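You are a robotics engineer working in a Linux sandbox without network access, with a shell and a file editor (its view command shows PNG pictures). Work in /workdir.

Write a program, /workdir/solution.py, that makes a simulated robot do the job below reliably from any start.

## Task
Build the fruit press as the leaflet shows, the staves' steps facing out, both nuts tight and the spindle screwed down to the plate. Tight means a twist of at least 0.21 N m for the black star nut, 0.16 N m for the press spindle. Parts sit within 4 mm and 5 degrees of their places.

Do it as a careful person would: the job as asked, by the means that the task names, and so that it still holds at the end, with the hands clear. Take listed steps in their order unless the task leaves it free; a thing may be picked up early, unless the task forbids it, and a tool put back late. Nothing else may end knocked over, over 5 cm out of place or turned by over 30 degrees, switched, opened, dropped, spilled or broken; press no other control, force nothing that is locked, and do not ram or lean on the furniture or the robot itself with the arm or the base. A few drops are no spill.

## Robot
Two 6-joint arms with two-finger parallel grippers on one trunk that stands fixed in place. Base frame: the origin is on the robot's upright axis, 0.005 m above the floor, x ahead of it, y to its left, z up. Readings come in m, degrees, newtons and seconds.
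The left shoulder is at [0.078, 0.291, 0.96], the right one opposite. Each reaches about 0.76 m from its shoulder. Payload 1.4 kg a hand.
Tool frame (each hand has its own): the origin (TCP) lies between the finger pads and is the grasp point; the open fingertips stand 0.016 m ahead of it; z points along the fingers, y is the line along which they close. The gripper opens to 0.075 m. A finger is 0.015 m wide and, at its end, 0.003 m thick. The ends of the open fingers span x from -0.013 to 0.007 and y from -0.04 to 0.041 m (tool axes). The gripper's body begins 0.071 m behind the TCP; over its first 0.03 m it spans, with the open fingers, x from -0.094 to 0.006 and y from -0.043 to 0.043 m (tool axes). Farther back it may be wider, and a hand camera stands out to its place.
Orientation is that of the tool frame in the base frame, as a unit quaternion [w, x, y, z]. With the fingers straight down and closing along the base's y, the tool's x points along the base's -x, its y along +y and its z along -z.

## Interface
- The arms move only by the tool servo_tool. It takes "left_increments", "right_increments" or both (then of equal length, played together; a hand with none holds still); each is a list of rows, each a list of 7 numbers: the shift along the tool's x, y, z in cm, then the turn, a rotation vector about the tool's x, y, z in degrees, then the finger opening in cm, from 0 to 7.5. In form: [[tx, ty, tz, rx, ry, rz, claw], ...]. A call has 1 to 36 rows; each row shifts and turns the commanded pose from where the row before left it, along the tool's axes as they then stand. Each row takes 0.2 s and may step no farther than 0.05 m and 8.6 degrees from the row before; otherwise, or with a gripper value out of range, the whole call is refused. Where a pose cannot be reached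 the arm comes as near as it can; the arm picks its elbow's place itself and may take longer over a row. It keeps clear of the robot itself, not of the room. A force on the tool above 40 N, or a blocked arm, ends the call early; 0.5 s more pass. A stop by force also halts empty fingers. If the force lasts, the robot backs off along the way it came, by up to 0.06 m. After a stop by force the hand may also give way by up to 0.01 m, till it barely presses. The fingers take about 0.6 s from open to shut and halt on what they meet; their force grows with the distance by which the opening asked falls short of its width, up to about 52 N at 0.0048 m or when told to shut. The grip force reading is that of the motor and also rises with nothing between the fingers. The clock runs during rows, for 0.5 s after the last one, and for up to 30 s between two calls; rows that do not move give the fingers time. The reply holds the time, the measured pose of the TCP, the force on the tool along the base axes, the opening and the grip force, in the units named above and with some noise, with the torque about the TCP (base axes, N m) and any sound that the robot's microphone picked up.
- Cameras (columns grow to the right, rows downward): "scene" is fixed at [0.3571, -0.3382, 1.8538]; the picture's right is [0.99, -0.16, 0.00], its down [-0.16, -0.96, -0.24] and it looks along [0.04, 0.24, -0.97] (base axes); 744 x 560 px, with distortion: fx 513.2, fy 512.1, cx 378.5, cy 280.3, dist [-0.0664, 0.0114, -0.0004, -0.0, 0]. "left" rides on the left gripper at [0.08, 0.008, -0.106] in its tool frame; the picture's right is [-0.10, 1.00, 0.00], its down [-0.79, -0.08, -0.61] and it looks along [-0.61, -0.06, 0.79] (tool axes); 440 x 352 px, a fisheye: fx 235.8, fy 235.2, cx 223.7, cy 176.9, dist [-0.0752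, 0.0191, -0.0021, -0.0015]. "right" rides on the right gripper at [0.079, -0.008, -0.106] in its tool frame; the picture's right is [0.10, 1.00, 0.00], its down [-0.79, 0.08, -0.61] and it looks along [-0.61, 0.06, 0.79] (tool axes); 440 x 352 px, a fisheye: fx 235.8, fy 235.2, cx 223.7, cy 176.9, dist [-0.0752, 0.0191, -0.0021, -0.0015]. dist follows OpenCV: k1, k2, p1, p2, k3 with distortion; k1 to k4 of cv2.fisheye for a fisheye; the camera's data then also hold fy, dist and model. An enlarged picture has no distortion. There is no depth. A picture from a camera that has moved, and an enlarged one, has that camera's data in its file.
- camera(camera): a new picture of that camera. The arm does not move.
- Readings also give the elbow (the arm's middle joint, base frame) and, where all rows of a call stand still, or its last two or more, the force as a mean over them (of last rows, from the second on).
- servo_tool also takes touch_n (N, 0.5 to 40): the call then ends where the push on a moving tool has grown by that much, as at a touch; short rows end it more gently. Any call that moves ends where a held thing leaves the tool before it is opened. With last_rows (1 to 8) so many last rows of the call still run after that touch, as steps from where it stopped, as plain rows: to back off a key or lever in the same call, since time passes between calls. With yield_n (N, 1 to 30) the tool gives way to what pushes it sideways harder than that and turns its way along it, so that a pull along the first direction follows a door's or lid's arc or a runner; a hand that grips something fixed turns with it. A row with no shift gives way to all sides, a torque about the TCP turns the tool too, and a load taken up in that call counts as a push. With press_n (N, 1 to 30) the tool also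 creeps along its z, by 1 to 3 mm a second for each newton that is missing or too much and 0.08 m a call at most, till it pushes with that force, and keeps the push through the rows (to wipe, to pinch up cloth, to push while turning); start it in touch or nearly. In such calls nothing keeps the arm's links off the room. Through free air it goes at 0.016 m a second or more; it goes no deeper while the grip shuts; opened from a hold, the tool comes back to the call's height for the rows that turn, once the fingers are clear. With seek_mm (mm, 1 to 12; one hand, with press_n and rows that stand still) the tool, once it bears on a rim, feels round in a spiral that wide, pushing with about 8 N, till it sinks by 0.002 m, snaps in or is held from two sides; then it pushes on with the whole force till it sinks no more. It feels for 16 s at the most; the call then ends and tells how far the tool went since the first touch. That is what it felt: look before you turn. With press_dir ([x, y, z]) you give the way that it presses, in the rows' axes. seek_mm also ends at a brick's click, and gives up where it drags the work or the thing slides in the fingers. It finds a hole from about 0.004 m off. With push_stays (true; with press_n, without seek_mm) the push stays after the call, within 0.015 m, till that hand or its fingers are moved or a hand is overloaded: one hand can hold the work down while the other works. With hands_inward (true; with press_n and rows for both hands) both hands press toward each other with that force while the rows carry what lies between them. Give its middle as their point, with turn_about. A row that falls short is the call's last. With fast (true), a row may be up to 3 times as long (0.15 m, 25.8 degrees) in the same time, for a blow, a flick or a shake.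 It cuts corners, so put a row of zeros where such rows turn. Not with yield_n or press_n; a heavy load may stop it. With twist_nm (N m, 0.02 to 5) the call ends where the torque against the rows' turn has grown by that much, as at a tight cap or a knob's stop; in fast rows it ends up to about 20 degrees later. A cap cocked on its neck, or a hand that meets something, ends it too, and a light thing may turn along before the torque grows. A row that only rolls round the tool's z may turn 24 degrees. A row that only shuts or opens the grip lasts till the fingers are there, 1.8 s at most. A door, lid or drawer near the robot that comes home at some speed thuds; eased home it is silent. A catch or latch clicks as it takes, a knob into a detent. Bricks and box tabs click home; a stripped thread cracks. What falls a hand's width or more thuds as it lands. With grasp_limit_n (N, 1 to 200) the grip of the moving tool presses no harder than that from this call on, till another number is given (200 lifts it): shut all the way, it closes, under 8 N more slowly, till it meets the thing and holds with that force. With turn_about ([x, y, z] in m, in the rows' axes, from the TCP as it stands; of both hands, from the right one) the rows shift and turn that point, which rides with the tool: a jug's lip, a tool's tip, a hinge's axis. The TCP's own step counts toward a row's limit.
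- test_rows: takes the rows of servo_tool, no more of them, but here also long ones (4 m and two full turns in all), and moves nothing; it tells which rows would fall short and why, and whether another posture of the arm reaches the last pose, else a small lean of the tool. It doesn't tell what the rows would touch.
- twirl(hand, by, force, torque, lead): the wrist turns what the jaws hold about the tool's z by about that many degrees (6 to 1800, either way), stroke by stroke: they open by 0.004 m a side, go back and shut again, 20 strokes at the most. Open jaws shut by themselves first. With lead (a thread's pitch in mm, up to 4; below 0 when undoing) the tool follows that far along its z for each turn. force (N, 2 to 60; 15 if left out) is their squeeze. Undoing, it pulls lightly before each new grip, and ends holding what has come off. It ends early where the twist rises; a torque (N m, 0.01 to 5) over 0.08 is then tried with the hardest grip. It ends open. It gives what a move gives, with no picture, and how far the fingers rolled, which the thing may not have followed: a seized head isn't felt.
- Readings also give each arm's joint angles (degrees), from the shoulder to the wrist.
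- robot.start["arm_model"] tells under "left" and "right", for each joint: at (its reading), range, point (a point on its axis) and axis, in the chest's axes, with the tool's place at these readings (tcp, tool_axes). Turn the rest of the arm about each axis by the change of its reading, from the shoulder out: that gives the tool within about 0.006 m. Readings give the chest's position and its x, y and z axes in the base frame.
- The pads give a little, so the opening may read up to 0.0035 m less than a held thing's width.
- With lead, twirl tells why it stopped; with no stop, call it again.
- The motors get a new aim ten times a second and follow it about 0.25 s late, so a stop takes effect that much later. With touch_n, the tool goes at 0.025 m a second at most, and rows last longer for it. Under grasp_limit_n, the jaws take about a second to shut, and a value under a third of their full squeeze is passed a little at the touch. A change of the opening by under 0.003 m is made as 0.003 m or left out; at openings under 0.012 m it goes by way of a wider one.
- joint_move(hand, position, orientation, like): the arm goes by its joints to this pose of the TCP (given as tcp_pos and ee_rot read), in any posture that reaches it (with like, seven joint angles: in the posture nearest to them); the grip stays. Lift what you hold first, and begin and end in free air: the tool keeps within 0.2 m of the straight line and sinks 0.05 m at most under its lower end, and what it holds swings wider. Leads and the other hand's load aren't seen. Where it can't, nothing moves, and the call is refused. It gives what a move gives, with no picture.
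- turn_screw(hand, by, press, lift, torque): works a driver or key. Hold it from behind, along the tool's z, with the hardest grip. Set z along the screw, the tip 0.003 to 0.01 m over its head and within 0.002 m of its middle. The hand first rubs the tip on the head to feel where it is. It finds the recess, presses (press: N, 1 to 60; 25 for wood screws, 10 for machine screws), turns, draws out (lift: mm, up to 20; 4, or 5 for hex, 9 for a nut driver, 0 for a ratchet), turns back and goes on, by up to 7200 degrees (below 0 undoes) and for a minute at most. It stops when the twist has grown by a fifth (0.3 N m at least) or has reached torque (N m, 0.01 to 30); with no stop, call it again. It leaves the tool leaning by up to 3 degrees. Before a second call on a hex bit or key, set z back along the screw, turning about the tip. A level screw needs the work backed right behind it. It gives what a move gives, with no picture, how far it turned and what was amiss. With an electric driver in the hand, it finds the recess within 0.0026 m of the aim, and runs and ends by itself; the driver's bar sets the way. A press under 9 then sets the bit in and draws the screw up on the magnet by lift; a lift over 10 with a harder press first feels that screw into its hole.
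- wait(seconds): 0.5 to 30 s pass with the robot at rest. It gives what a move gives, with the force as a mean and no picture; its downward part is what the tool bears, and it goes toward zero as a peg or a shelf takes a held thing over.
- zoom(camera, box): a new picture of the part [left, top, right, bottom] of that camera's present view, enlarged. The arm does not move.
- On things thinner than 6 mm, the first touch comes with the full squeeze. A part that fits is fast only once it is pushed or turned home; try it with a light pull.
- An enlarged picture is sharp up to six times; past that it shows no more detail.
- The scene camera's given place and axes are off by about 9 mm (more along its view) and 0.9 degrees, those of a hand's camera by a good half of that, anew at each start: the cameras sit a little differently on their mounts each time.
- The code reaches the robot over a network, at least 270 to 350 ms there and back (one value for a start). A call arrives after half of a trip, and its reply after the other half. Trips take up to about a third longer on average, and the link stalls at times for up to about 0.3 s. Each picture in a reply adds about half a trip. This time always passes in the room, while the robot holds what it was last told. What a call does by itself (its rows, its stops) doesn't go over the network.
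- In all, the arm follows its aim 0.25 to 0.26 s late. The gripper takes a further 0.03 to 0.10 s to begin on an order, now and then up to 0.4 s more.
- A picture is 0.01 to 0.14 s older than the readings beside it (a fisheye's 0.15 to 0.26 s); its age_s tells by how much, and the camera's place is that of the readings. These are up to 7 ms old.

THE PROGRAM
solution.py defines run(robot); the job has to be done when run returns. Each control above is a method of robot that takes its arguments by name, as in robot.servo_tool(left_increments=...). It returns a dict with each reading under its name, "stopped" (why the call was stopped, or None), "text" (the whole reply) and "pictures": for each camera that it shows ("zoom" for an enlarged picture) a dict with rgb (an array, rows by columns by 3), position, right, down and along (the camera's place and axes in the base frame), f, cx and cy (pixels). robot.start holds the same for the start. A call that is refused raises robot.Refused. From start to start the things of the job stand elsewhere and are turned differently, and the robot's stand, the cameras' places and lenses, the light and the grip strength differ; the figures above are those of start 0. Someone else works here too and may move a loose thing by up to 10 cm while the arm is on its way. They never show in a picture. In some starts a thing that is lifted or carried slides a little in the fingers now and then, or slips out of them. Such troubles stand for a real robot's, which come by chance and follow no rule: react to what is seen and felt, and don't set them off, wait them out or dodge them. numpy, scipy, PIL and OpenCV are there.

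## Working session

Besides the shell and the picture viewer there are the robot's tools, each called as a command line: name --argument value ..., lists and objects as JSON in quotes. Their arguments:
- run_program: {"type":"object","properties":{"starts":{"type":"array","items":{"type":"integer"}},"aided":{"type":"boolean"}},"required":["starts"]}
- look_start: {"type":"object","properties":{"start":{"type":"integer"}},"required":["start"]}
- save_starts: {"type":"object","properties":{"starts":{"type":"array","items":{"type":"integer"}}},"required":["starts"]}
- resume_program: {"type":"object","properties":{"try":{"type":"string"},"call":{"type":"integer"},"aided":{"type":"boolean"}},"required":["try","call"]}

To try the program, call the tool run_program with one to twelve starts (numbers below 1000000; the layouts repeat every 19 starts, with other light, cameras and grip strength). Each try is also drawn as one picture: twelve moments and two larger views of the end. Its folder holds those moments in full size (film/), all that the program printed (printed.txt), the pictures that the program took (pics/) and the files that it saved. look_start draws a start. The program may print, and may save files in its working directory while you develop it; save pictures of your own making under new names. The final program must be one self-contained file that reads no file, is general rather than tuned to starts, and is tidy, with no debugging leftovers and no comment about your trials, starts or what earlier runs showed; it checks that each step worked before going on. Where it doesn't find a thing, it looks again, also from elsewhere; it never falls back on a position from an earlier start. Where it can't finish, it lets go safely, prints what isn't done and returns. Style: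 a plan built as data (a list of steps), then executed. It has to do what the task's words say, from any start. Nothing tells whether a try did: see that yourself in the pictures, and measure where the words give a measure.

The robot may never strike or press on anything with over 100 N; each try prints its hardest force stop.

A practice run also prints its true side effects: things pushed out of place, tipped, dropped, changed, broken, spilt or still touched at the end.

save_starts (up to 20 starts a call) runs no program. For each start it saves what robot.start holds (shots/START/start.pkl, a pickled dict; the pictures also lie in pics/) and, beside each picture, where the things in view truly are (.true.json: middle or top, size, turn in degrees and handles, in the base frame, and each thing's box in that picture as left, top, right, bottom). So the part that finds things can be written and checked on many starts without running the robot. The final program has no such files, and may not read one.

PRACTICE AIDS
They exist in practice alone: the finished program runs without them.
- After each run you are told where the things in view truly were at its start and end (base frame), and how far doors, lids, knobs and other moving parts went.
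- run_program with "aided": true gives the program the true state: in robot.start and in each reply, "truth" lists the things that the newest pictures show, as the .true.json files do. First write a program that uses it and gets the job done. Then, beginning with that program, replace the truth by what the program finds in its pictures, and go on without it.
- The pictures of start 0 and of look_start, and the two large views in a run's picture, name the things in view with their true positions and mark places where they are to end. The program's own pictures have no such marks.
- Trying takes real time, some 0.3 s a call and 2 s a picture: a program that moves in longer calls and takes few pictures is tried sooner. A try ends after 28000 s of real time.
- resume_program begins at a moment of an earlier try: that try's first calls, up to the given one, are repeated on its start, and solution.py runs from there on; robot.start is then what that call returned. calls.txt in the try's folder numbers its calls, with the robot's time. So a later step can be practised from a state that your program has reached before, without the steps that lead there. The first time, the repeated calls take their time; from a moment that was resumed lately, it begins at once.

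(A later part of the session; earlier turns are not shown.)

```bash
cd /workdir; cat src/h_world.py src/z_main.py
```

```text
# ---------------------------------------------------------------- what is known of the room

STOCK = [(RACK, 1), (BAR, 1), (PLATE, 1), (HOLDER, 1), (BLACK_HOOP, 1), (STAVE, 8), (CUP, 1), (STEEL_HOOP, 1),
         (SPINDLE, 1), (NUT, 2)]
SEEN_FIT = (0.5, 0.38)  # the least agreement of a thing that is there: on the table, and in the shade of the press


class World:
    """The arms, cameras and things, with one joint belief about where they all are."""

    def __init__(self, robot, plan):
        self.robot, self.belief = robot, Belief()
        self.steps = {step.kind: step for step in plan if step.places is not None}
        self.last_seen, self.surveyed = [], False
        self.arms = [Arm(robot, hand, self.belief) for hand in HANDS]
        self.eye = Eye(robot, "scene", Frame(camera_pose(robot.start["pictures"]["scene"])))
        self.belief.loosen(self.eye.frame, (7, 7, 14), 0.7)
        self.level = Frame(pose(0.74 * Z))
        self.things = [Thing(TRUNK, pose(), None)]
        self.table = self.base = self.leaflet = None
        self.parking = {arm: self.parking_posture(arm) for arm in self.arms}

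    def parking_posture(self, arm):
        """A folded posture, turned outward till the arm hides little from the scene camera."""
        postures = np.array([(yaw * np.sign(arm.root.T[1, 3]), -22, 100, 70, 0, 0) for yaw in (60, 80, 100, 115, 130)]) * DEG
        spots, lens = grid(np.linspace(0.25, 0.8, 8), np.linspace(-0.65, 0.55, 14), [0.75]), self.eye.frame.T[:3, 3]
        lines = (spots + np.linspace(0, 1, 25)[:, None, None] * (lens - spots)).reshape(-1, 3)
        hidden = [(cdist(lines, balls) < BALL_RADIUS).any(1).sum() for balls in arm.balls(arm.chain(postures), WIDE_OPEN)]
        return postures[np.argmin(hidden + 3 * np.arange(len(postures)))]

    def loose(self, kind):
        return [thing for thing in self.things if thing.kind is kind and thing.parent is self.level]

    def fitted(self, kind):
        return [thing for thing in self.things if thing.kind is kind and thing.parent is self.base]

    def at_rest(self):
        return [thing for thing in self.things if all(thing is not arm.held for arm in self.arms)]

    def reach(self, point):
        return min(norm((point - arm.root.T[:3, 3])[:2]) for arm in self.arms)

    def other(self, arm):
        return self.arms[arm is self.arms[0]]

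    def obstacles(self, arm):
        return [thing for thing in self.things if thing is not arm.held]

    def move(self, arm, q, alone=False):
        """Bring an arm to a posture, parking the other one first if it is in the way."""
        other = self.other(arm)
        way = route(arm, q, [*self.obstacles(arm), Shadow(other)])
        if not alone and (way is None or clearance(arm, q, [Shadow(other)]) < 0.015) and self.make_way(other):
            way = route(arm, q, [*self.obstacles(arm), Shadow(other)])
        if way is None:
            raise Blocked(f"the {arm.hand} arm finds no free way")
        arm.travel(way)
        if np.abs(arm.q - q).max() > 6 * DEG:
            raise Stopped(f"the {arm.hand} arm did not get where it was sent")

    def make_way(self, arm, alone=True):
        """Park an arm; gives whether it had to move."""
        away = norm(arm.q - self.parking[arm]) > 0.1 and not arm.held
        if away:
            self.move(arm, self.parking[arm], alone)
        return away

    def move_any(self, options, alone=False):
        """Make the first of some moves (arm, posture) for which there is a way; gives its arm, or None."""
        for arm, q in itertools.islice(options, 8):
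            with contextlib.suppress(Blocked):
                self.move(arm, q, alone)
                return arm
        return None

    def park(self):
        for arm in sorted(self.arms, key=lambda arm: -arm.tool.T[2, 3]):
            self.make_way(arm, alone=False)

    def pictures(self, eyes, points, margin=0.012):
        views = [view for view in (eye.at(points, margin) for eye in eyes) if view]
        for view in views:
            view.blockers = [body for arm in self.arms for body in arm.bodies]
        return views

    def frozen(self, views):
        """Make views independent of the arms' further moves."""
        blockers = [Frame(inv(self.level.T) @ body.T, self.level, body.mesh) for arm in self.arms for body in arm.bodies]
        for view in views:
            view.camera, view.blockers = Frame(inv(self.level.T) @ view.camera.T, self.level), blockers
        return views

    def look(self, eyes, bodies, reach=0.006, tries=1, regions=None):
        """Take pictures of some things and update the belief; gives how well the worst of them agrees."""
        regions = regions or [np.vstack([body.skin() for body in bodies])]
        views = [view for points in regions for view in self.pictures(eyes, points, 0.006 + reach)]
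        return best_fit(self.belief, views, bodies, self.things, reach, tries)

    def hidden(self, target, place, blockers):
        """The share of the lines of sight to the surroundings of a point that are cut off."""
        ends = target + 0.015 * np.array([X, Y, -X, -Y, Z, 3 * Z])[:, None]
        lines = ends + np.linspace(0.045, max(norm(place - target) - 0.06, 0.05), 30)[:, None] * unit(place - ends)
        return (room(lines, blockers, enough=0.005) < 0.002).mean()

    def peer(self, target, arms, distance, avoid=()):
        """Bring the camera of the handiest arm to where it looks down on a point, away from earlier viewpoints."""
        options = []
        for arm in arms:
            for q, place in zip(*viewpoints(arm, target, self.obstacles(arm), distance * np.array([1, 1.3, 1.7]), (-40, 0, 40))):
                way = unit(place - target)
                again = sum(np.exp(-norm(way - unit(old - target)) ** 2 / 0.3) for old in avoid)
                options.append((awkwardness(q) + 4 * norm(place - target) + 0.2 * norm(q - arm.q) + 3 * again - 3 * way[2], arm, q, place))
        options.sort(key=first)
        return self.move_any((arm, q) for _, arm, q, place in options if self.hidden(target + 0.04 * Z, place, self.things) < 0.5)

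    def watch(self, arm, target, postures=()):
        """Have the other hand's camera see where an arm works from the side; gives the cameras to use."""
        other, own = self.other(arm), unit(arm.eye.frame.T[:3, 3] - target)
        blockers, busy = [*self.obstacles(arm), Shadow(arm, 0)], Shadow(arm, 0.06, postures)

        def cost(place):
            return 3 * (unit(place - target) @ own) ** 4 + 4 * norm(place - target)

        q, places = viewpoints(other, target, [*self.things, busy], (0.24, 0.3, 0.38, 0.48, 0.6), (-40, 0, 40))
        costs = np.array([cost(place) for place in places]) + 0.5 * awkwardness(q) + 0.05 * norm(q - other.q, axis=1)
        options = sorted((costs[k] + 3 * self.hidden(target, places[k], blockers), k) for k in np.argsort(costs)[:120])
        here = other.eye.frame.T[:3, 3]
        staying = cost(here) + 3 * self.hidden(target, here, blockers) - 0.5
        if not other.eye.faces(target) or clearance(other, other.q, [busy]) < -0.01:
            staying = np.inf
        moves = [(other, q[k]) for total, k in options[:7] if total < staying]
        self.move_any(moves + [(other, self.parking[other])] * bool(staying == np.inf), alone=True)
        LOG("  watch", staying, options[:1], norm(other.eye.frame.T[:3, 3] - target), unit(other.eye.frame.T[:3, 3] - target) @ own)  # DEV
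        return [arm.eye, other.eye, self.eye]

    def work_area(self, round_point=None, radius=0.24):
        points = apply(self.table.T, grid(np.linspace(-0.36, 0.15, 18), np.linspace(-0.64, 0.64, 44), [0.0, 0.09]))
        return points if round_point is None else points[norm((points - round_point)[:, :2], axis=1) < radius]

    def locate_base(self, evidence, table, frame, height_doubt):
        """Move a frame that carries the base till the base agrees with the scene camera's pictures."""
        best = 0, self.belief.save()
        guesses = [guess for start in range(0, 360, 90)
                   for guess in evidence.candidates(BASE, [UPRIGHT], 2, table, (start + np.arange(0, 90, 7.5)) * DEG)]
        for _, T in sorted(guesses, key=first, reverse=True):
            frame.put(shifted(T, (frame.T - T)[2, 3] * Z), frame.parent)
            before = self.belief.reset(frame, (15, 15, height_doubt), (0, 0, 5)).save()
            best = max(best, (self.look([self.eye], [self.base], 0.025, 2), self.belief.save()), key=first)
            self.belief.restore(before)
            if best[0] > GOOD_FIT:
                break
        self.belief.restore(best[1])
        if best[0] < POOR_FIT:
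            raise Trouble("the press's base is nowhere to be seen")

    def find_furniture(self):
        for arm in self.arms:
            arm.travel([displaced(arm, arm.q, 0.1 * Z), self.parking[arm]])
        evidence = Evidence([self.eye.zoom((0, 0), self.eye.size)], self.level.T[2, 3])
        table = evidence.table()
        self.base = Thing(BASE, shifted(self.level.T, 1.8 * MM * Z), self.level)
        self.locate_base(evidence, table, self.level, 12)
        self.table = Thing(BENCH, shifted(table, (self.level.T - table)[2, 3] * Z), self.level)
        self.things[1:] = [self.base, self.table]
        views = self.frozen(evidence.views)
        yaws = bearing(table[:3, 0]) + np.arange(-130, -49, 5) * DEG
        guesses = [shifted(T, (self.level.T - T)[2, 3] * Z) for _, T in evidence.candidates(LEAFLET, [UPRIGHT], 3, table, yaws)]
        self.leaflet = max((self.try_pose(LEAFLET, T, views, 0.04) for T in guesses), key=lambda option: option[0].quality)[1]
        self.things.append(self.leaflet)

    def try_pose(self, kind, T, views, reach, tilt=0.0, instead=None):
        """Fit a supposed thing, maybe instead of a known one, to frozen views, leaving the belief alone."""
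        thing, belief = Thing(kind, T, self.level), Belief()
        turn = min(reach / kind.mesh.radius / DEG, 25)
        belief.loosen(thing, (reach / MM, reach / MM, tilt), (tilt, tilt, turn), pose(thing.centre()))
        for view in views:
            belief.loosen(view.camera, 0, 0.05 / norm(view.camera.T[:3, 3] - T[:3, 3]))
        return fit(belief, views, [thing], [other for other in self.things if other is not instead], reach, 160)[thing], thing

    def ways_round(self, kind, T, views, tilt, instead=None):
        """Fit a supposed thing as given, and then in the ways round that look much the same."""
        others = [T @ flip for flip in kind.flips if (T @ flip)[2, 2] > -0.7]
        return [self.try_pose(kind, turned, views, 0.004, tilt, instead) for turned in (T, *others)]

    def turned_round(self, eyes, thing):
        """Whether new pictures show a part the other way round than believed; the belief is put right."""
        if not thing.kind.flips:
            return False
        options = self.ways_round(thing.kind, thing.T, self.frozen(self.pictures(eyes, thing.skin())), 2, thing)
        result, likeliest = max(options, key=lambda option: support(option[0]))
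        LOG("  ways round", [round(support(option[0])) for option in options])  # DEV
        if support(result) < 1.1 * max(support(options[0][0]), 10):
            return False
        thing.put(likeliest.T, thing.parent)
        self.belief.reset(thing, 1.5, 2, pose(thing.centre()))
        return True

    def missing(self, kind):
        return dict(STOCK)[kind] - sum(thing.kind is kind for thing in self.things)

    def seats(self, kind):
        """The poses in which a kind of part can stand in its rack or holder, or sit on the press."""
        places = self.base.T @ self.steps[kind].places[::1 + kind.turns // 24 * 23] if kind in self.steps else []
        return [*[thing.T @ seat for thing in self.things for seat in SEATS.get((kind, thing.kind), ())], *places]

    def classify(self, thing):
        """Count a part as fitted if it sits at one of its places on the press, and else as loose."""
        if thing.kind in self.steps:
            step, local = self.steps[thing.kind], inv(self.base.T) @ thing.T
            thing.place = Frame(min(step.places, key=lambda T: norm(twist(inv(T) @ local) * np.repeat([1, 0.01], 3))), self.base)
            fitted = thing.sits_well(thread=step.thread)
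            thing.put(thing.T, self.base if fitted else self.level)
            thing.tight = thing.tight and thing.sits_well()

    def fit_table(self, views):
        self.things.remove(self.table)
        self.table.local = self.try_pose(BENCH, self.table.T, views, 0.03)[1].local
        self.things.append(self.table)

    def clear_views(self, views, thing, most=6):
        """The views that show a supposed thing best, from different sides."""
        skin, options, chosen = thing.skin(), [], []
        for view in views:
            uv = view.project(skin)
            if view.inside(uv).mean() > 0.5:
                others = [body for body in (*self.things, *view.blockers) if body is not self.table and view.overlap(body, thing)]
                depth = apply(inv(view.camera.T), skin)[:, 2]
                shown = (view.inside(uv) & (Rendering(view, others).cast(uv)[1] > depth)).mean()
                options.append([shown * np.sqrt(min(view.f / depth.mean(), 2000)), unit(view.camera.T[:3, 3] - skin[0]), view])
        while options and len(chosen) < most:
            options.sort(key=first)
            _, way, view = options.pop()
            chosen.append(view)
            for option in options:
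                option[0] *= 1 - 0.8 * np.exp(-norm(option[1] - way) ** 2 / 0.1)
        return chosen

    def recognise(self, kind, T, views, evidence):
        """Fit a supposed thing; gives its merit, from edges and colours, and the thing."""
        views = self.clear_views(views, Thing(kind, T, None))
        tilt = 0 if T[2, 2] > 0.99 and T[2, 3] < self.level.T[2, 3] + MM else 7
        options = [self.try_pose(kind, T, views, 0.007, tilt)]
        for turn in (45, 90, 135) if kind is STAVE and not tilt else ():
            if max(result.quality for result, _ in options) < GOOD_FIT:
                options.append(self.try_pose(kind, T @ yawed(turn * DEG), views, 0.007))
        T = max(options, key=lambda option: option[0].quality)[1].T
        result, thing = max(self.ways_round(kind, T, views, tilt), key=lambda option: support(option[0]))
        colour = evidence.score(kind, thing.T)
        LOG("   cand", kind.name, T[:3, 3], round(T[2, 2], 1), colour, *result)  # DEV
        return (result.count > 25) * min(result.quality, (result.quality + colour) * 0.62), thing

    def take_stock(self, views, thorough=False):
        """Add the missing things that frozen views show: upright, fallen or, if thorough, lying on other things."""
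        evidence = Evidence(views, self.level.T[2, 3])
        evidence.explain([thing for thing in self.things if thing is not self.table], views)
        for stage, (kind, _) in itertools.product(range(2 + thorough), STOCK):
            while self.missing(kind):
                sets = tumbled(kind) if stage == 2 else [kind.rests[stage:1 + 9 * stage] or kind.rests]
                guesses = [guess for rests in sets for guess in evidence.candidates(kind, rests, self.missing(kind) + 1 + stage % 2, self.table.T)]
                guesses += sorted(((evidence.score(kind, T), T) for T in self.seats(kind)), key=first)[-self.missing(kind) - 1:]
                options, found = [self.recognise(kind, T, views, evidence) for score, T in sorted(guesses, key=first)[-20:] if score > 0.1], []
                for merit, thing in sorted(options, key=first, reverse=True):
                    self.classify(thing)
                    if merit > FAIR_FIT and self.missing(kind) and self.plausible(thing):
                        found.append(thing)
                        self.things.append(thing)
                        self.may_have_moved(thing, 1.5, 3)
                if not found:
                    break
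                evidence.explain(found, views)

    def plausible(self, thing):
        """Whether a supposed thing rests on something and isn't inside anything."""
        points = np.vstack([thing.skin(), thing.centre()])
        if thing.parent is self.base:
            return room(points, self.fitted(thing.kind)) > -0.003
        solid = [other for other in self.things if other.kind not in (BENCH, LEAFLET) and (thing.kind, other.kind) not in SEATS]
        return room(points, solid) > -0.003 and room(points, self.things) < 0.005

    def may_have_moved(self, thing, mm, degrees):
        """Add doubt about where a thing stands; only one that lies askew may also have tilted."""
        askew = bool(thing.T[2, 2] < 0.9999)
        self.belief.loosen(thing, (mm, mm, 0.2 + askew), (2 * askew, 2 * askew, degrees), pose(thing.centre()))

    def search(self, everywhere):
        """Look for missing parts: round where they were last seen, and then maybe all over the table."""
        spots = apply(self.table.T, grid((-0.29, -0.06), np.linspace(-0.5, 0.5, 6), [0.02]))
        for target in self.last_seen + everywhere * sorted(spots, key=norm):
            if not any(map(self.missing, self.steps)):
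                break
            views, places = [], []
            while len(places) < 2 and (arm := self.peer(target, self.arms, 0.33, places)):
                places.append(arm.eye.frame.T[:3, 3])
                views += self.frozen(arm.eye.tiles(self.work_area(target)))
            self.park()
            self.take_stock(views + self.frozen(self.eye.tiles(self.work_area())), thorough=True)
            LOG("  searched", target, len(places), [kind.name for kind in self.steps if self.missing(kind)])  # DEV
            CHECKPOINT(self, "search", views)  # DEV
        self.last_seen = []

    def forget(self, thing):
        if thing is not self.base:
            self.things.remove(thing)
            self.last_seen.append(np.r_[thing.centre()[:2], self.level.T[2, 3] + 0.04])

    def check(self, things):
        """Look closely at some things that stand together, and forget those that aren't there; a lost part may cover a stand."""
        arm = self.peer(np.mean([thing.centre() for thing in things], 0), self.arms, 0.26)
        for thing in things:
            fitted = thing.parent is self.base
            self.may_have_moved(thing, *((1, 1.5) if fitted else (4, 8)))
            least = 0.25 if thing.kind in (RACK, HOLDER) and any(map(self.missing, self.steps)) else SEEN_FIT[fitted]
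            if self.look([self.eye, *([arm.eye] if arm else [])], [thing, self.base][:1 + fitted], 0.008, 4) > least:
                self.classify(thing)
            else:
                self.forget(thing)
            LOG("  checked", thing.kind.name, thing in self.things, thing.parent is self.base, thing.place and thing.off() / np.repeat([MM, DEG], 3))  # DEV

    def review(self):
        """See whether everything still is where it is believed to be, and search for what isn't."""
        self.may_have_moved(self.base, 1, 0.5)
        if self.look([self.eye], [self.base], 0.008, 2) < FAIR_FIT:
            self.park()
            self.may_have_moved(self.base, 10, 5)
            if self.look([self.eye], [self.base], 0.025, 4) < FAIR_FIT:
                self.locate_base(Evidence([self.eye.zoom((0, 0), self.eye.size)], self.level.T[2, 3]), self.table.T, self.base, 0)
        self.search(everywhere=False)
        views = self.frozen(self.eye.tiles(self.work_area()))
        for thing in [thing for thing in self.things if thing.kind in dict(STOCK)]:
            result, seen = self.try_pose(thing.kind, thing.T, views, 0.004, instead=thing)
            if result.count > 60 and (result.quality < SEEN_FIT[thing.parent is self.base] or norm(seen.centre() - thing.centre()) > 0.006):
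                LOG("  suspect", thing.kind.name, *result, (seen.centre() - thing.centre()) / MM)  # DEV
                self.check([thing])
        self.search(everywhere=True)

    def calibrate(self, arm):
        """Learn where a hand's camera sits and how far the joints' readings are off; gives views of the table."""
        for opening, reach in ((WIDE_OPEN, 0.014), (0.025, 0.004), (WIDE_OPEN, 0.003)):
            arm.grip(opening)
            tips = np.vstack([apply(finger.T, finger.mesh.points[:16]) for finger in arm.fingers])
            best_fit(self.belief, [arm.eye.at(tips, 0.015)], arm.fingers, [arm.tool], reach, 3 if reach > 0.01 else 1)
        target, seen, views = apply(self.base.T, (0, -0.01, 0.07)), [], []
        for attempt in range(10):
            q, place = viewpoints(arm, target, [*self.things, Shadow(self.other(arm), 0.04)], (0.33, 0.42, 0.52), (-50, 0, 50) if seen else (0,))
            high = arm.balls(arm.chain(q), WIDE_OPEN)[..., 2].min(1) > self.base.T[2, 3] + (0.24 if len(seen) > 2 else 0.28)
            q, place = q[high], place[high]
            fresh = cdist(q * [1.5, 1, 1, 1.5, 1.5, 0.6], np.array(seen) * [1.5, 1, 1, 1.5, 1.5, 0.6]).min(1) if seen else -np.abs(q[:, 4:]).sum(1)
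            self.move_any((arm, posture) for posture in q[np.argsort(awkwardness(q) + 2 * norm(place - target, axis=1) - fresh)])
            seen.append(arm.q)
            reach = np.clip(2 * self.belief.doubt(self.base, arm.eye.frame), 0.006, 0.05)
            quality = self.look([arm.eye], [self.base], reach, 8)
            LOG("  cal", arm.hand, arm.q / DEG, reach / MM, quality, arm.offsets() / DEG)  # DEV
            if attempt > 2 and quality > POOR_FIT:
                views.append(self.frozen(arm.eye.tiles(self.work_area(target, 0.36))))
            if len(views) == 3:
                return sum(views, [])
        raise Trouble(f"the {arm.hand} hand's camera does not recognise the base")

    def survey(self):
        self.find_furniture()
        views = []
        for arm in self.arms:
            views += self.calibrate(arm)
            side = np.sign((inv(self.table.T) @ arm.root.T)[1, 3] - (inv(self.table.T) @ self.other(arm).root.T)[1, 3])
            for aside in (0.2, 0.38):
                target = apply(self.table.T, (-0.2, (inv(self.table.T) @ self.base.T)[1, 3] + aside * side, 0.03))
                if self.peer(target, [arm], 0.34):
                    views += self.frozen(arm.eye.tiles(self.work_area(target)))
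            self.park()
        self.look([self.eye], [self.base])
        views += self.frozen(self.eye.tiles(self.work_area()))
        CHECKPOINT(self, "survey", views)  # DEV
        self.fit_table(views)
        self.take_stock(views)
        self.surveyed = True


# ---------------------------------------------------------------- the job

Step = namedtuple("Step", "what skill kind count places gates degrees thread pitch torque", defaults=(None, 1, None, (), 1.5, 0, 0, 0))


def turned(count, *place, phase=0):
    """Poses at a place on the press (mm), evenly turned."""
    return yawed((phase + np.arange(count) * 360 / count) * DEG, np.array(place) * MM)


POCKETS = turned(8, 0, 0, 0) @ pose(np.array([0, 58.5, 60]) * MM)
POST_ENDS = np.vstack([turned(24, x, 0, 194) for x in (-102, 102)])
PLAN = [
    Step("the cup under the spout", slide_in, CUP, 1, turned(24, 0, -115, 14.2)),
    *[Step(f"stave {k} in its pocket, step outward", insert_stave, STAVE, k, POCKETS, [(16, 0.7)]) for k in range(1, 9)],
    Step("the black hoop round the staves' feet", insert, BLACK_HOOP, 1, turned(2, 0, 0, 76, phase=90), [(79, 2), (57, 0.9)]),
    Step("the steel hoop on the staves' steps", insert, STEEL_HOOP, 1, turned(2, 0, 0, 133, phase=90), [(22, 1.3)]),
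    Step("the plate in the basket", insert, PLATE, 1, turned(24, 0, 0, 76), [(79, 1.3)]),
    Step("the crossbar on the posts", insert, BAR, 1, turned(2, 0, 0, 178), [(27, 0.7)], (1, 1, 0.4)),
    Step("the first nut on its thread", start_thread, NUT, 1, POST_ENDS, [(11, 0.7)], thread=7.6, pitch=1.25),
    Step("the first nut tight", tighten, NUT, 1, pitch=1.25, torque=0.21),
    Step("the second nut on its thread", start_thread, NUT, 2, POST_ENDS, [(11, 0.7)], thread=7.6, pitch=1.25),
    Step("the second nut tight", tighten, NUT, 2, pitch=1.25, torque=0.21),
    Step("the spindle in its thread", start_thread, SPINDLE, 1, turned(24, 0, 0, 173), [(27, 0.9)], thread=16.8, pitch=4),
    Step("the spindle tight on the plate", tighten, SPINDLE, 1, pitch=4, torque=0.16),
]


def undone(world):
    return [step for step in PLAN if sum(thing.tight or not step.torque for thing in world.fitted(step.kind)) < step.count]


def free_hands(world):
    """Put down what the hands still hold, or leave it where it is half in its place, and get the fingers clear."""
    for arm in world.arms:
        if thing := arm.held:
            arm.grip(0, thing.kind.squeeze)
            if not grasps_that_fit(arm, thing.kind).any() and arm.width < 0.0025:
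                world.forget(thing)
                thing.put(thing.T, world.level)
                arm.held = None
            elif thing.place and thing.sits_well(thread=world.steps[thing.kind].thread):
                let_go(world, arm, thing.T, world.base)
            else:
                with contextlib.suppress(Trouble):
                    inspect(world, arm, [arm.eye, world.eye], [thing], 0.008)
                try:
                    put_down(world, arm, shun=world.last_seen or None)
                except Blocked:
                    set_down_here(world, arm)
        if clearance(arm, arm.q, world.things) < 0.012:
            arm.grip(max(arm.opening, arm.width + 0.006 * (arm.width > arm.opening + 0.002)))
            arm.travel([displaced(arm, arm.q, height * Z) for height in (0.015, 0.04)])


def audit(world):
    """Look closely at all that is fitted."""
    for kind in world.steps:
        for thing in world.fitted(kind) if kind is NUT else ():
            world.check([thing])
        if kind not in (NUT, STAVE):
            world.check(world.fitted(kind))
    world.park()
    world.review()
    world.park()


def run(robot):
    world, setbacks, shaken = World(robot, PLAN), Counter(), False
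    while True:
        what = "".join(step.what for step in undone(world)[:1]) or "the last check"
        try:
            if not world.surveyed:
                world.survey()
            if shaken:
                free_hands(world)
                for thing in world.things:
                    world.classify(thing)
                world.park()
            world.review()
            CHECKPOINT(world, f"step{len(PLAN) - len(undone(world))}")  # DEV
            shaken = False
            if steps := undone(world):
                steps[0].skill(world, steps[0])
                continue
            audit(world)
            if not undone(world):
                return print("The press is built.")
            raise Trouble("not everything sits well")
        except (Trouble, robot.Refused) as trouble:
            print(f"Setback with {what}: {trouble}")
            LOG("TROUBLE", what, trouble, TRACE())  # DEV
            shaken = True
            setbacks[what] += 3 if isinstance(trouble, Hopeless) else 1
            if setbacks[what] > 8:
                break
    for tidy_up in (free_hands, World.park):
        with contextlib.suppress(Trouble, robot.Refused):
            tidy_up(world)
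    print("Not done:", "; ".join(step.what for step in undone(world)) or what)
```

```bash
cd /workdir; cat src/i_skills.py
```

```text
# ---------------------------------------------------------------- handling the parts

def holding(arm, T):
    """The tool's pose when what it holds has the pose T."""
    return T @ inv(arm.held.local)


def roomiest_opening(world, arm, thing, T, width):
    """How far to open the fingers round a thing so that they stay clear of both it and its neighbours."""
    others = [other for other in world.things if other not in (thing, world.table)]
    q = arm.solve(np.array([T, shifted(T, 0.02 * Z)]))
    gaps = np.minimum(np.array([12, 9, 7, 5, 3, 1.8]) * MM, (WIDE_OPEN - width) / 2)
    return width + 2 * max(gaps, key=lambda gap: min(gap, clearance(arm, q, others, width + 2 * gap).min() + 0.001) + gap / 5)


def flat_axes(T):
    """Level axes, the second of which is the line along which the fingers close."""
    closing = unit(T[:3, 1] * (1, 1, 0))
    return np.array([np.cross(closing, Z), closing, Z]).T


def grasps_that_fit(arm, kind):
    """The grasps that the fingers' present opening allows."""
    return (kind.widths - 0.0045 < arm.width) & (arm.width < kind.widths + 0.003) & (arm.width > 0.0012) & (kind.costs < PASSING)


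def reach_for(world, arm, thing, number):
    """Bring the open fingers round a thing, for one of its grasps."""
    grasp, width = thing.kind.grasps[number], thing.kind.widths[number]
    if room(thing.skin(), [Shadow(world.other(arm))], enough=0.1) < 0.08:
        world.make_way(world.other(arm))
    arm.grip(roomiest_opening(world, arm, thing, thing.T @ grasp, width))
    world.move(arm, arm.solve(shifted(thing.T @ grasp, 0.04 * Z)))
    if not see(world, [arm.eye, world.eye], thing):
        raise Mistaken(f"the {thing.kind.name} is the other way round")
    axes, gap = flat_axes(thing.T @ grasp), (arm.opening - width) / 2 / MM
    arm.settle(shifted(thing.T @ grasp, 0.03 * Z), tolerance((3, gap / 3, 8), 2, axes))
    arm.glide(shifted(thing.T @ grasp, 0.002 * Z))
    world.look([arm.eye], [thing], 0.004)
    arm.settle(thing.T @ grasp, tolerance((2, 1.3, 1.6), 2, axes))


def see(world, eyes, thing, mm=2, degrees=5):
    """Find a loose thing again near where it is believed to be; gives whether it is the way round that was believed."""
    world.may_have_moved(thing, mm, degrees)
    quality = world.look(eyes, [thing], (4 + 1.5 * mm) * MM, 1 + mm)
    if world.turned_round(eyes, thing):
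        return False
    if quality < SEEN_FIT[0]:
        world.forget(thing)
        raise Trouble(f"the {thing.kind.name} is not where it was expected")
    COMPARE(world, [thing])  # DEV
    return True


def take_hold(world, arm, thing, skew=0.7):
    """Shut the fingers on a thing, which then rides with the tool; one that stood askew turns to lie flat on the pads."""
    kind, opening = thing.kind, arm.opening
    arm.grip(0, kind.squeeze)
    offs = inv(arm.tool.T) @ thing.T @ kind.grasps
    misfit = norm(offs[:, :3, 3], axis=1) + 0.015 * norm(offs[:, :3, :3] - np.eye(3), axis=(1, 2)) + ~grasps_that_fit(arm, kind)
    number = misfit.argmin()
    LOG("  gripped", kind.name, number, kind.widths[number] / MM, arm.width / MM, misfit[number])  # DEV
    if misfit[number] > 0.05:
        arm.grip(opening)
        raise Trouble(f"the fingers did not close properly on the {kind.name}")
    off = twist(offs[number]) * (1, 0, 1, 0, 1, 0)
    thing.parent, thing.local, arm.held = arm.tool, pose(off[:3], off[3:]) @ inv(kind.grasps[number]), thing
    world.belief.reset(thing, (1.5, 0.4, 1.5), (skew, 3, skew), arm.tool.T)


def pick_up(world, arm, thing, number):
    reach_for(world, arm, thing, number)
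    take_hold(world, arm, thing, 0.7 + 2 * min(thing.kind.costs[number], 2))
    thing.place = None
    arm.lift()
    inspect(world, arm, [arm.eye, world.eye], [thing], 0.008)
    COMPARE(world, [thing])  # DEV
    LOG("  in hand", twist(thing.local @ thing.kind.grasps[number]) / np.repeat([MM, DEG], 3))  # DEV


def inspect(world, arm, eyes, bodies, reach, slide=1.0, regions=None):
    """See how the held thing sits in the fingers, allowing for ever larger slides."""
    before, best = world.belief.save(), (0, None)
    for slide, reach, tries in ((slide, reach, 2), (5, 0.016, 8), (14, 0.025, 20)):
        world.belief.loosen(arm.held, min(slide, 6) * np.array([1.5, 0.2, 1.5]), slide * np.array([0.5, 3, 0.5]), arm.tool.T)
        best = max(best, (world.look(eyes, bodies, reach, tries, regions), world.belief.save()), key=first)
        world.belief.restore(before)
        if best[0] > FAIR_FIT:
            break
    if best[0] < POOR_FIT:
        raise Trouble(f"the {arm.held.kind.name} does not sit in the fingers")
    world.belief.restore(best[1])


def let_go(world, arm, T, parent):
    """Open the fingers, taking the held thing to be at T from now on."""
    thing = arm.held
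    opening = roomiest_opening(world, arm, thing, arm.tool.T, arm.width + 0.001)
    thing.put(T, parent)
    arm.held = None
    arm.relax()
    arm.grip(opening)
    world.belief.reset(thing, 0.5, 0)


def put_down(world, arm, wish=None, shun=None):
    thing, T = arm.held, place_aside(world, arm, wish, shun)
    world.move(arm, arm.solve(holding(arm, shifted(T, 0.04 * Z))))
    with contextlib.suppress(Trouble):
        inspect(world, arm, [arm.eye, world.eye], [thing], 0.008)
    if not can_hold_at(world, arm, [T]):
        raise Trouble(f"the {thing.kind.name} has slid in the fingers")
    arm.glide(holding(arm, shifted(T, 0.01 * Z)))
    arm.settle(holding(arm, shifted(T, 0.008 * Z)), tolerance(4, (1, 1, 3)), thing.local[:3, 3])
    arm.glide(shifted(arm.tool.T, (T[2, 3] - thing.T[2, 3] - 0.007) * Z), 0.003, learn=False)
    let_go(world, arm, shifted(T, (thing.T - T)[:3, 3] * (1, 1, 0)), world.level)
    arm.lift()
    see(world, [arm.eye, world.eye], thing)


def can_hold_at(world, arm, places):
    """Whether the hand can bring the held part to some poses, as it now sits in the fingers."""
    q = arm.solve(holding(arm, np.array(places)))
    return in_range(q) and clearance(arm, q, world.obstacles(arm), arm.width).min() > -0.004


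def set_down_here(world, arm):
    """Lower the held part onto whatever lies beneath it, and let go."""
    thing, drops = arm.held, np.arange(0, 0.3, 0.002)
    gaps = room(thing.skin() - drops[:, None, None] * Z, world.obstacles(arm))
    arm.glide(shifted(arm.tool.T, -drops[np.argmax(gaps < min(gaps[0], 0) - 0.002)] * Z), 0.004, learn=False)
    let_go(world, arm, thing.T, world.level)


def easiest_grasp(world, thing):
    """The arm and the number of the grasp."""
    costs = pick_costs(world, thing)
    if costs.min() == np.inf:
        raise Trouble(f"no hand can get at the {thing.kind.name}")
    k, number = np.unravel_index(costs.argmin(), costs.shape)
    return world.arms[k], number


def set_aside(world, thing, shun):
    """Move a loose part away from some points."""
    arm, number = easiest_grasp(world, thing)
    thing.vacated.append(thing.T[:3, 3])
    pick_up(world, arm, thing, number)
    put_down(world, arm, shun=shun)


def take(world, kind, goals, moves, bias):
    """Get a part in hand so that it can go to one of the goals, and make the moves there; gives the last carry."""
    def plan_for(parts):
        return plan_carry(world, parts, goals, moves, bias)

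    for _ in range(8):
        if not world.loose(kind):
            raise Hopeless(f"no {kind.name} is to be seen")
        carry = plan_for(world.loose(kind))
        if carry is None:
            free_part(world, min(world.loose(kind), key=lambda thing: world.reach(thing.centre())), plan_for)
            continue
        with contextlib.suppress(Mistaken):
            pick_up(world, carry.arm, carry.thing, carry.grasp)
            if carry.goal is not None and can_hold_at(world, carry.arm, [UPRIGHT, *moves] @ carry.to):
                return carry
            if carry.goal is not None:
                same_lean = np.arange(len(kind.grasps)) % len(LEANS) == carry.grasp % len(LEANS)
                bias = bias + 1.5 * np.concatenate([same_lean * (arm is carry.arm) for arm in world.arms])
            put_down(world, carry.arm, carry.to if carry.goal is None else None)
    raise Trouble(f"the {kind.name} does not come to hand")


def fetch(world, kind, places, shifts, bias=0.0):
    """Bring a part to the first of some shifts from one of its places, held so that it can go to all of them."""
    bias = bias + np.tile(np.where(kind.costs < MAKESHIFT, 0, np.inf), 2)
    carry = take(world, kind, world.base.T @ places, [pose(world.base.T[:3, :3] @ shift) for shift in shifts], bias)
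    carry.thing.place = Frame(places[carry.goal], world.base)
    fitting = Fitting(world, carry.arm, carry.thing)
    fitting.come(fitting.tool_at(shifts[0]))
    if world.turned_round(fitting.eyes, carry.thing):
        raise Mistaken(f"the {kind.name} is held the wrong way round")
    return fitting


class Fitting:
    """A hand at work on a part at its place on the press, watched by all cameras."""

    def __init__(self, world, arm, thing):
        self.world, self.arm, self.thing, self.off = world, arm, thing, thing.off
        self.eyes = [arm.eye, world.eye]

    def come(self, T, postures=()):
        world, arm = self.world, self.arm
        world.move(arm, arm.solve(T))
        self.eyes = world.watch(arm, self.thing.T[:3, 3] - 0.02 * Z, postures)
        world.belief.loosen(world.base, (0.3, 0.3, 0), (0, 0, 0.1))
        self.look(0.008)

    def tool_at(self, shift):
        return holding(self.arm, self.world.base.T @ shifted(self.thing.place.local, shift))

    def look(self, reach, slide=1.0):
        thing, world = self.thing, self.world
        near = np.vstack([thing.kind.skin * (1.1, 1.1, 0.9), thing.kind.skin - 0.025 * Z, 0.045 * np.array([X, Y, -X, -Y])])
        regions = [near[near[:, 0] * side > 0.03] for side in (-1, 1)] if thing.kind is BAR else [near]
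        regions = [apply(thing.T, points) for points in regions]
        bodies = [thing, *(world.fitted(BAR) if thing.kind is SPINDLE else [world.base])]
        if self.arm.held:
            inspect(world, self.arm, self.eyes, bodies, reach, slide, regions)
        elif world.look(self.eyes, bodies, reach, 3, regions) < POOR_FIT:
            raise Trouble(f"the {thing.kind.name} is not where it should be")
        LOG("  seen", self.off() / np.repeat([MM, DEG], 3), world.belief.doubt(thing, bodies[1]) / MM)  # DEV
        COMPARE(world, [thing])  # DEV

    def line_up(self, height, mm, degrees):
        """Hold the part just over a height, so that a dip of the shoulder alone brings it there in line."""
        arm, place = self.arm, self.thing.place.T
        if not can_hold_at(self.world, arm, [place, shifted(place, (height + 0.008) * Z)]):
            raise Trouble(f"the {self.thing.kind.name} has slid in the fingers")
        if norm(self.off()[:2]) > 0.012 or norm(self.off()[3:]) > 6 * DEG:
            arm.glide(self.tool_at(max(self.off()[2], height + 0.02) * Z))
        arm.glide(self.tool_at((height + 0.008) * Z))
        for attempt in range(4):
            foot = self.thing.local[:3, 3]
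            way, lift = arm.swing(foot)
            weight = tolerance((mm, mm, 2.5), degrees, np.array([X, Y, way]).T)
            over = arm.chain(arm.toward(self.tool_at(height * Z)) + 0.005 * lift)[6] @ inv(arm.chain(arm.q)[6]) @ arm.tool.T
            if attempt and norm(weight @ arm.miss(over, foot)) < 1.5:
                break
            arm.settle(over, weight, foot)
            self.look(0.003, 0.1)

    def dip(self, height):
        """Lower the part to a height with the shoulder alone, which keeps it from wandering."""
        for extra in (0.002, 0.006):
            if self.off()[2] > height + 0.002:
                lift = self.arm.swing(self.thing.local[:3, 3])[1]
                self.arm.follow(self.arm.q - np.linspace(0.002, self.off()[2] - height + extra, 7)[:, None] * lift, learn=False)
                LOG("  dipped", self.off() / np.repeat([MM, DEG], 3))  # DEV

    def work_down(self, height):
        """Lower the part to a height, circling a little where it catches; gives whether it got there."""
        caught = 0
        while caught < 4:
            before = self.off()[2]
            self.arm.glide(self.tool_at(max(before - 0.02, height - 0.002 - 0.003 * caught) * Z), 0.003, False, 0.0018 * caught)
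            LOG("  pushed", caught, self.off() / np.repeat([MM, DEG], 3))  # DEV
            self.look(0.006)
            if self.off()[2] < height + 0.0028:
                return True
            caught = caught + 1 if self.off()[2] > before - 0.005 else 0
        return False

    def lower(self, gates, degrees, end=0.0):
        """Bring the part down through some narrow gates, each a height and the play there (mm)."""
        for _ in range(5):
            for height, mm in gates:
                self.line_up(height * MM, mm, degrees)
                self.dip(max((height - 7) * MM, end))
            if self.work_down(end):
                return
            self.arm.glide(self.tool_at((gates[0][0] + 15) * MM * Z), 0.004, False)
            self.look(0.008)
        raise Trouble(f"the {self.thing.kind.name} does not go into its place")

    def release(self, height=0.0):
        world, thing, off = self.world, self.thing, self.off()
        let_go(world, self.arm, thing.place.T @ yawed(off[5], (*off[:2], height)), world.base)
        world.belief.reset(thing, 1, (1, 1, 2))

    def leave(self):
        """Set the part right within its play and let go of it; take it again if it doesn't stay so."""
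        arm, thing = self.arm, self.thing
        for again in (True, True, False):
            for _ in range(3):
                if norm(self.off()[:2]) > 0.0016 or not thing.sits_well(3.5, 2.5):
                    arm.settle(self.tool_at(0.0012 * Z), tolerance((0.8, 0.8, 1.2), 1.2), thing.local[:3, 3], 5)
                    self.look(0.003, 0.3)
            self.release()
            self.look(0.005)
            if thing.sits_well(2.8, 3.5) or not again:
                break
            take_hold(self.world, arm, thing)
            self.look(0.005)
        arm.lift()
        if not thing.sits_well():
            raise Trouble(f"the {thing.kind.name} does not sit well")


def free_places_of(world, step):
    taken = [thing.place.local[:3, 3] for thing in world.fitted(step.kind)]
    return np.array([T for T in step.places if all(norm(place - T[:3, 3]) > 0.03 for place in taken)])


def push_back(world, thing):
    """Set a part right without lifting it."""
    arm, number = easiest_grasp(world, thing)
    reach_for(world, arm, thing, number)
    take_hold(world, arm, thing)
    fitting = Fitting(world, arm, thing)
    fitting.look(0.005)
    fitting.leave()


def insert(world, step, bias=0.0):
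    """Lower a part into its place; one that has shifted under later parts is only pushed back."""
    shifted_ones = [thing for thing in world.loose(step.kind) if thing.place and thing.sits_well(15, 20)]
    if shifted_ones and any(world.fitted(later) for later in list(world.steps)[list(world.steps).index(step.kind) + 1:]):
        return push_back(world, shifted_ones[0])
    fitting = fetch(world, step.kind, free_places_of(world, step), [(step.gates[0][0] + 25) * MM * Z], bias)
    fitting.lower(step.gates, step.degrees)
    return fitting.leave()


def insert_stave(world, step):
    pull = plan_base_shift(world, free_places_of(world, step))
    if pull:
        pull_base(world, *pull)
    costs = filling_costs(world, STAVE, world.base.T @ free_places_of(world, step), LIFT)
    insert(world, step, costs[:, None] - costs.min())


def slide_in(world, step):
    """Set the part down before its place and push it in."""
    before = -0.024 * Y
    fitting = fetch(world, step.kind, step.places, [before + 0.04 * Z, before])
    arm = fitting.arm
    arm.glide(fitting.tool_at(before + 0.006 * Z))
    arm.settle(fitting.tool_at(before + 0.003 * Z), tolerance(2, 2), fitting.thing.local[:3, 3])
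    for push in (0.002, 0.004, 0.006, 0.008):
        arm.glide(fitting.tool_at(push * (Y - Z)), 0.003, learn=False)
        fitting.look(0.005)
        if norm(fitting.off()[:3]) < 0.0028:
            break
    fitting.leave()
```

```bash
cd /workdir; cat src/j_screw.py src/k_reach.py
```

```text
# ---------------------------------------------------------------- screwing: the leaning hand swings round like a spanner

FLAT = 45 * DEG


def on_axis(thing, height, yaw):
    return thing.place.T @ yawed(yaw, np.multiply.outer(height, Z))


def swing_costs(arm, thing, tools, obstacles):
    q, others = arm.solve(tools), [other for other in obstacles if other is not thing]
    return np.where(clearance(arm, q, others, thing.kind.widths[0] + 0.016) > 0.001, awkwardness(q), np.inf)


def best_swing(world, thing, obstacles):
    """The easiest long strokes on a part: their cost, the arm, the grasp and the range of yaws."""
    yaws, options = np.arange(0, 360, 5) * DEG, []
    for arm, grasp in itertools.product(world.arms, thing.kind.grasps[4:len(LEANS)]):
        cost = np.max([swing_costs(arm, thing, on_axis(thing, z, yaws) @ grasp, obstacles) for z in (0, thing.off()[2] + 0.02)], 0)
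        for count in (10, 19, 28):
            worst = ndimage.maximum_filter1d(cost, count, mode="wrap", origin=-(count // 2))
            low = yaws[worst.argmin()]
            options.append((worst.min() + 25 / count, arm, grasp, low, low + yaws[count - 1]))
    return min(options, key=first)


def screwing_cost(world):
    """A cost that is high where a nut or the spindle will be hard to turn, with the base where it stands."""
    built, total = [thing for thing in world.things if thing.kind not in world.steps], 0
    for kind, step in world.steps.items():
        for place in {tuple(T[:3, 3]): T for T in step.places}.values():
            built.append(Thing(kind, world.base.T @ shifted(place, step.thread * MM * Z), None))
            built[-1].place = Frame(place, world.base)
            if step.thread:
                cost, _, grasp, *_ = best_swing(world, built[-1], built)
                total += np.interp(cost, (1.3, 2.6, 4), (0, 8, 50)) + np.interp(np.arccos(-grasp[2, 2]) / DEG, (66, 78, 84), (0, 6, 45))
    return total


def stroke(arm, thing, angle, pitch=0.0, press=0.0):
    """Turn the tool about a part's thread, following its pitch (mm)."""
    axis = thing.place.T
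    yaws = np.linspace(0, angle, int(abs(angle) / (6.5 * DEG)) + 2)
    yaws = np.r_[yaws[1] / 2, yaws[1:-1], angle - yaws[1] / 2, angle - yaws[1] / 5, angle]
    path = arm.toward(on_axis(thing, yaws * pitch * MM / (2 * np.pi), yaws) @ inv(axis) @ arm.tool.T)
    arm.follow(path, False, np.array([arm.strain(-press * Z, (0, 0, 0), q) for q in path]))


def start_thread(world, step):
    """Set the part on its thread and give it a first turn."""
    (entry, play), = step.gates
    places = free_places_of(world, step)
    cramped = sum(np.minimum(rough_costs(world, step.kind, world.base.T @ places @ yawed(-turn * DEG, step.thread * MM * Z)), 2) for turn in (20, 50))
    fitting = fetch(world, step.kind, places, [(entry + 25) * MM * Z, step.thread * MM * Z], cramped.reshape(len(places), -1))
    arm, thing = fitting.arm, fitting.thing
    for _ in range(6):
        fitting.line_up(entry * MM, play, step.degrees)
        fitting.dip(max(entry - 6, step.thread - 0.6) * MM)
        if entry - 6 > step.thread:
            fitting.work_down(step.thread * MM)
        fitting.look(0.004)
        yaws = -np.arange(0, 65, 5) * DEG
        costs = swing_costs(arm, thing, holding(arm, on_axis(thing, thing.off()[2], yaws)), [*world.things, Shadow(world.other(arm), 0.04)])
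        stroke(arm, thing, yaws[np.cumprod(costs[1:] < max(1.5, costs[0] + 0.5)).sum()], step.pitch, press=2)
        fitting.look(0.004)
        LOG("  started", costs, arm.q / DEG, thing.off() / np.repeat([MM, DEG], 3))  # DEV
        if thing.off()[2] < (step.thread + 1.6) * MM and norm(thing.off()[:2]) < 0.0018:
            fitting.release(thing.off()[2])
            fitting.look(0.004)
            return arm.lift(0.025)
        arm.glide(fitting.tool_at((entry + 12) * MM * Z), 0.004, False)
        fitting.look(0.008)
    raise Trouble(f"the {thing.kind.name} does not take its thread")


def tighten(world, step):
    """Turn a started part down, stroke by stroke, till it holds back well over the torque asked.

    The squeeze is limited so that the fingers slip, or are pried apart by the flats, before the thread is overloaded.
    """
    thing = next(thing for thing in world.fitted(step.kind) if not thing.tight)
    cost, arm, grasp, low, high = best_swing(world, thing, world.things)
    if cost == np.inf:
        raise Hopeless(f"no hand has room to turn the {thing.kind.name}")
    fitting, width, pitch = Fitting(world, arm, thing), thing.kind.widths[0], step.pitch * MM

    def next_hold():
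        yaw = high + min(wrap(thing.off()[5] - high + 15 * DEG, FLAT) - 15 * DEG, 2 * DEG)
        return on_axis(thing, thing.off()[2], yaw) @ grasp

    def still_to_swing():
        return wrap(bearing((inv(thing.place.T) @ arm.tool.T @ inv(grasp))[:3, 0]) - low)

    arm.grip(width + 0.016)
    fitting.come(shifted(next_hold(), 0.02 * Z), arm.solve(on_axis(thing, thing.off()[2] / 2, np.linspace(low, high, 5)) @ grasp))
    arm.glide(next_hold())
    reckoned, strained = thing.off()[2], 0
    for count in range(70):
        arm.settle(next_hold(), tolerance((3, 3, 2), (3, 3, 6)))
        arm.regain()
        arm.grip(0, np.clip(2 - reckoned / pitch, 0.5, 1.45) / width)
        if abs(arm.width - width) > 0.004:
            raise Trouble(f"the fingers did not close properly on the {thing.kind.name}")
        height, rest, narrowest = thing.off()[2], still_to_swing(), arm.width
        while rest > DEG and not thing.tight:
            angle = min(max((reckoned / pitch - 0.35) * 2 * np.pi, 11 * DEG), rest)
            stroke(arm, thing, -angle, step.pitch, press=2 * (count < 2))
            advance = angle / (2 * np.pi) * pitch
            rest, height, reckoned, narrowest = rest - angle, height - advance, reckoned - advance, min(narrowest, arm.width)
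            if height < 0.002:
                strained += arm.torque[2] > step.torque + 0.18
                thing.tight = strained > 2 or arm.width > narrowest + 0.0011
            LOG("  stroke", count, angle / DEG, height / MM, reckoned / MM, arm.torque, arm.width / MM)  # DEV
        thing.put(on_axis(thing, height, low + still_to_swing()), world.base)
        world.belief.reset(thing, (0.3, 0.3, 1), (0.3, 0.3, 3))
        arm.grip(width + 0.016)
        if thing.tight:
            arm.lift(0.025)
            world.belief.loosen(world.base, (1, 1, 0), (0, 0, 1))
            return fitting.look(0.004)
        stroke(arm, thing, high - low - still_to_swing())
        if count % 3 == 0:
            fitting.look(0.003)
            reckoned += (thing.off()[2] - reckoned) / 2
            if thing.off()[2] > reckoned + 0.002:
                break
    raise Trouble(f"the {thing.kind.name} does not get tight")


# ---------------------------------------------------------------- parts that the hands can't get at

RAKE_GRASPS = [4, 7, 10, 12, len(PLATE.grasps) // 2 + 4, len(PLATE.grasps) // 2 + 8]


def pull_base(world, shift, crowd):
    """Clear the way and pull the base nearer by its spout, in short strokes."""
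    base, parts = world.base, movable(world)
    others = [thing for thing in world.things if thing not in (base, *parts) and thing.kind is not CUP]
    costs = true_costs(world, BASE, base.T, rough_costs(world, BASE, base.T[None])[0], 0.005, [*LIFT, pose(shift)], others)
    if costs.min() == np.inf:
        return
    k, number = np.unravel_index((costs - np.tile(LEANS, 2)).argmin(), costs.shape)
    arm, strokes = world.arms[k], 1 + int(norm(shift) / 0.055)
    q = arm.solve(poses(grid((0, 0.5, 1), (0, 0.04)) @ [shift, Z], np.eye(3)) @ base.T @ BASE.grasps[number])
    for thing in sorted(parts, key=lambda thing: world.reach(thing.centre())):
        if thing in crowd or clearance(arm, q, [thing], 0.045).min() < 0.004:
            set_aside(world, thing, [apply(base.T, -0.1 * Y) + shift])
    world.make_way(world.other(arm))
    for _ in range(strokes):
        reach_for(world, arm, base, number)
        tug(world, arm, shift / strokes)


def tug(world, arm, shift):
    """Pinch the base, pull with no more force than it takes, and let go."""
    base, opening, goal = world.base, arm.opening, shifted(arm.tool.T, shift)
    arm.grip(0)
    for force in range(2, 25, 3):
        rest = (goal - arm.tool.T)[:3, 3] @ unit(shift)
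        LOG("  pull", force, rest / MM, arm.width / MM, arm.miss(goal, (0, 0, 0)) / np.repeat([MM, DEG], 3))  # DEV
        if rest < 0.004 or not grasps_that_fit(arm, BASE).any():
            break
        path = arm.toward(np.array([shifted(goal, -back * unit(shift)) for back in np.linspace(rest, 0.001, 16)]))
        arm.follow(path, False, np.array([arm.strain(force * unit(shift), (0, 0, 0), q) for q in path]))
    base.put(shifted(base.T, (shift + (arm.tool.T - goal)[:3, 3]) * (1, 1, 0)), world.level)
    arm.relax()
    arm.grip(opening)
    arm.lift()
    see(world, [arm.eye, world.eye], base, 6, 5)


def drag(world, thing, plan):
    """Lower the shut fingers or the held plate behind a part, and draw it over the table."""
    arm, before = plan.arm, thing.centre()
    world.make_way(world.other(arm))
    arm.grip(0)
    world.move(arm, arm.solve(shifted(plan.start, 0.04 * Z)))
    see(world, [arm.eye, world.eye], thing)
    start = shifted(plan.start, thing.centre() - before)
    arm.settle(shifted(start, 0.025 * Z), tolerance((1.5, 1.5, 4), 5), plan.hook, 5)
    arm.glide(start, 0.004)
    arm.settle(start, tolerance((4, 4, 1.5), 6), plan.hook, 3)
    end = shifted(start, plan.slack + plan.shift)
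    arm.glide(shifted(end, -0.005 * Z), 0.003, learn=False)
    thing.put(shifted(thing.T, plan.shift), world.level)
    arm.glide(shifted(end, -0.8 * plan.slack), 0.003, learn=False)
    arm.lift()
    see(world, [arm.eye, world.eye], thing, 9, 15)


def drag_near(world, thing, arms, limit):
    """Drag a part, while there is a way that costs less than `limit`; gives whether it can then be picked up."""
    for _ in range(4):
        plan = plan_drag(world, thing, slides(world, thing), arms, arms[0].held and arms[0].held.local)
        if plan is None or plan.cost > limit:
            return False
        drag(world, thing, plan)
        if pick_costs(world, thing).min() < np.inf:
            return True
    return False


def rake_near(world, thing):
    """Draw a far part near with the plate, held by its stem; gives whether there was a way to try."""
    options = slides(world, thing)
    plans = [(plan_drag(world, thing, options, world.arms, inv(PLATE.grasps[number])), number) for number in RAKE_GRASPS]
    for plan, number in sorted(filter(first, plans), key=lambda option: option[0].cost + PLATE.costs[option[1]] / 5):
        bias = np.full((2, len(PLATE.grasps)), np.inf)
        bias[world.arms.index(plan.arm), number + len(LEANS) * np.arange(len(ROUND))] = 0
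        goals = shifted(plan.start, 0.04 * Z) @ inv(PLATE.grasps[number]) @ yawed(np.array(ROUND) * DEG)
        if plan_carry(world, world.loose(PLATE), goals, [], bias.ravel()):
            take(world, PLATE, goals, [], bias.ravel())
            drag_near(world, thing, [plan.arm], np.inf)
            put_down(world, plan.arm, shun=[thing.centre()])
            return True
    return False


def draw_near(world, thing):
    """Bring a part nearer with the fingers or with the plate; gives whether there was a way to try."""
    before = thing.centre()
    if drag_near(world, thing, world.arms, 6) or (thing.kind is not PLATE and world.loose(PLATE) and rake_near(world, thing)):
        return True
    return drag_near(world, thing, world.arms, np.inf) or norm(thing.centre() - before) > 0.01


def free_part(world, thing, plan_for):
    """Drag a part nearer if it can't be picked up; move what else keeps `plan_for` from finding a carry."""
    near = pick_costs(world, thing).min() < np.inf
    gaps = {other: cdist(other.skin(), thing.skin()).min() for kind in world.steps for other in world.loose(kind) if other is not thing}
    for other in sorted(gaps, key=gaps.get):
        if (near or pick_costs(world, thing, without=[other]).min() < 6) and pick_costs(world, other).min() < np.inf:
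            world.things.remove(other)
            carry = plan_for([thing])
            world.things.append(other)
            if carry:
                return set_aside(world, other, [thing.centre(), carry.to[:3, 3]])
    if draw_near(world, thing):
        return None
    for other in sorted((other for other in gaps if gaps[other] < 0.12), key=gaps.get):
        if pick_costs(world, other).min() < np.inf:
            return set_aside(world, other, [thing.centre()])
        if draw_near(world, other):
            return None
    world.forget(thing)
    raise Hopeless(f"no hand can bring the {thing.kind.name} to its place")
```

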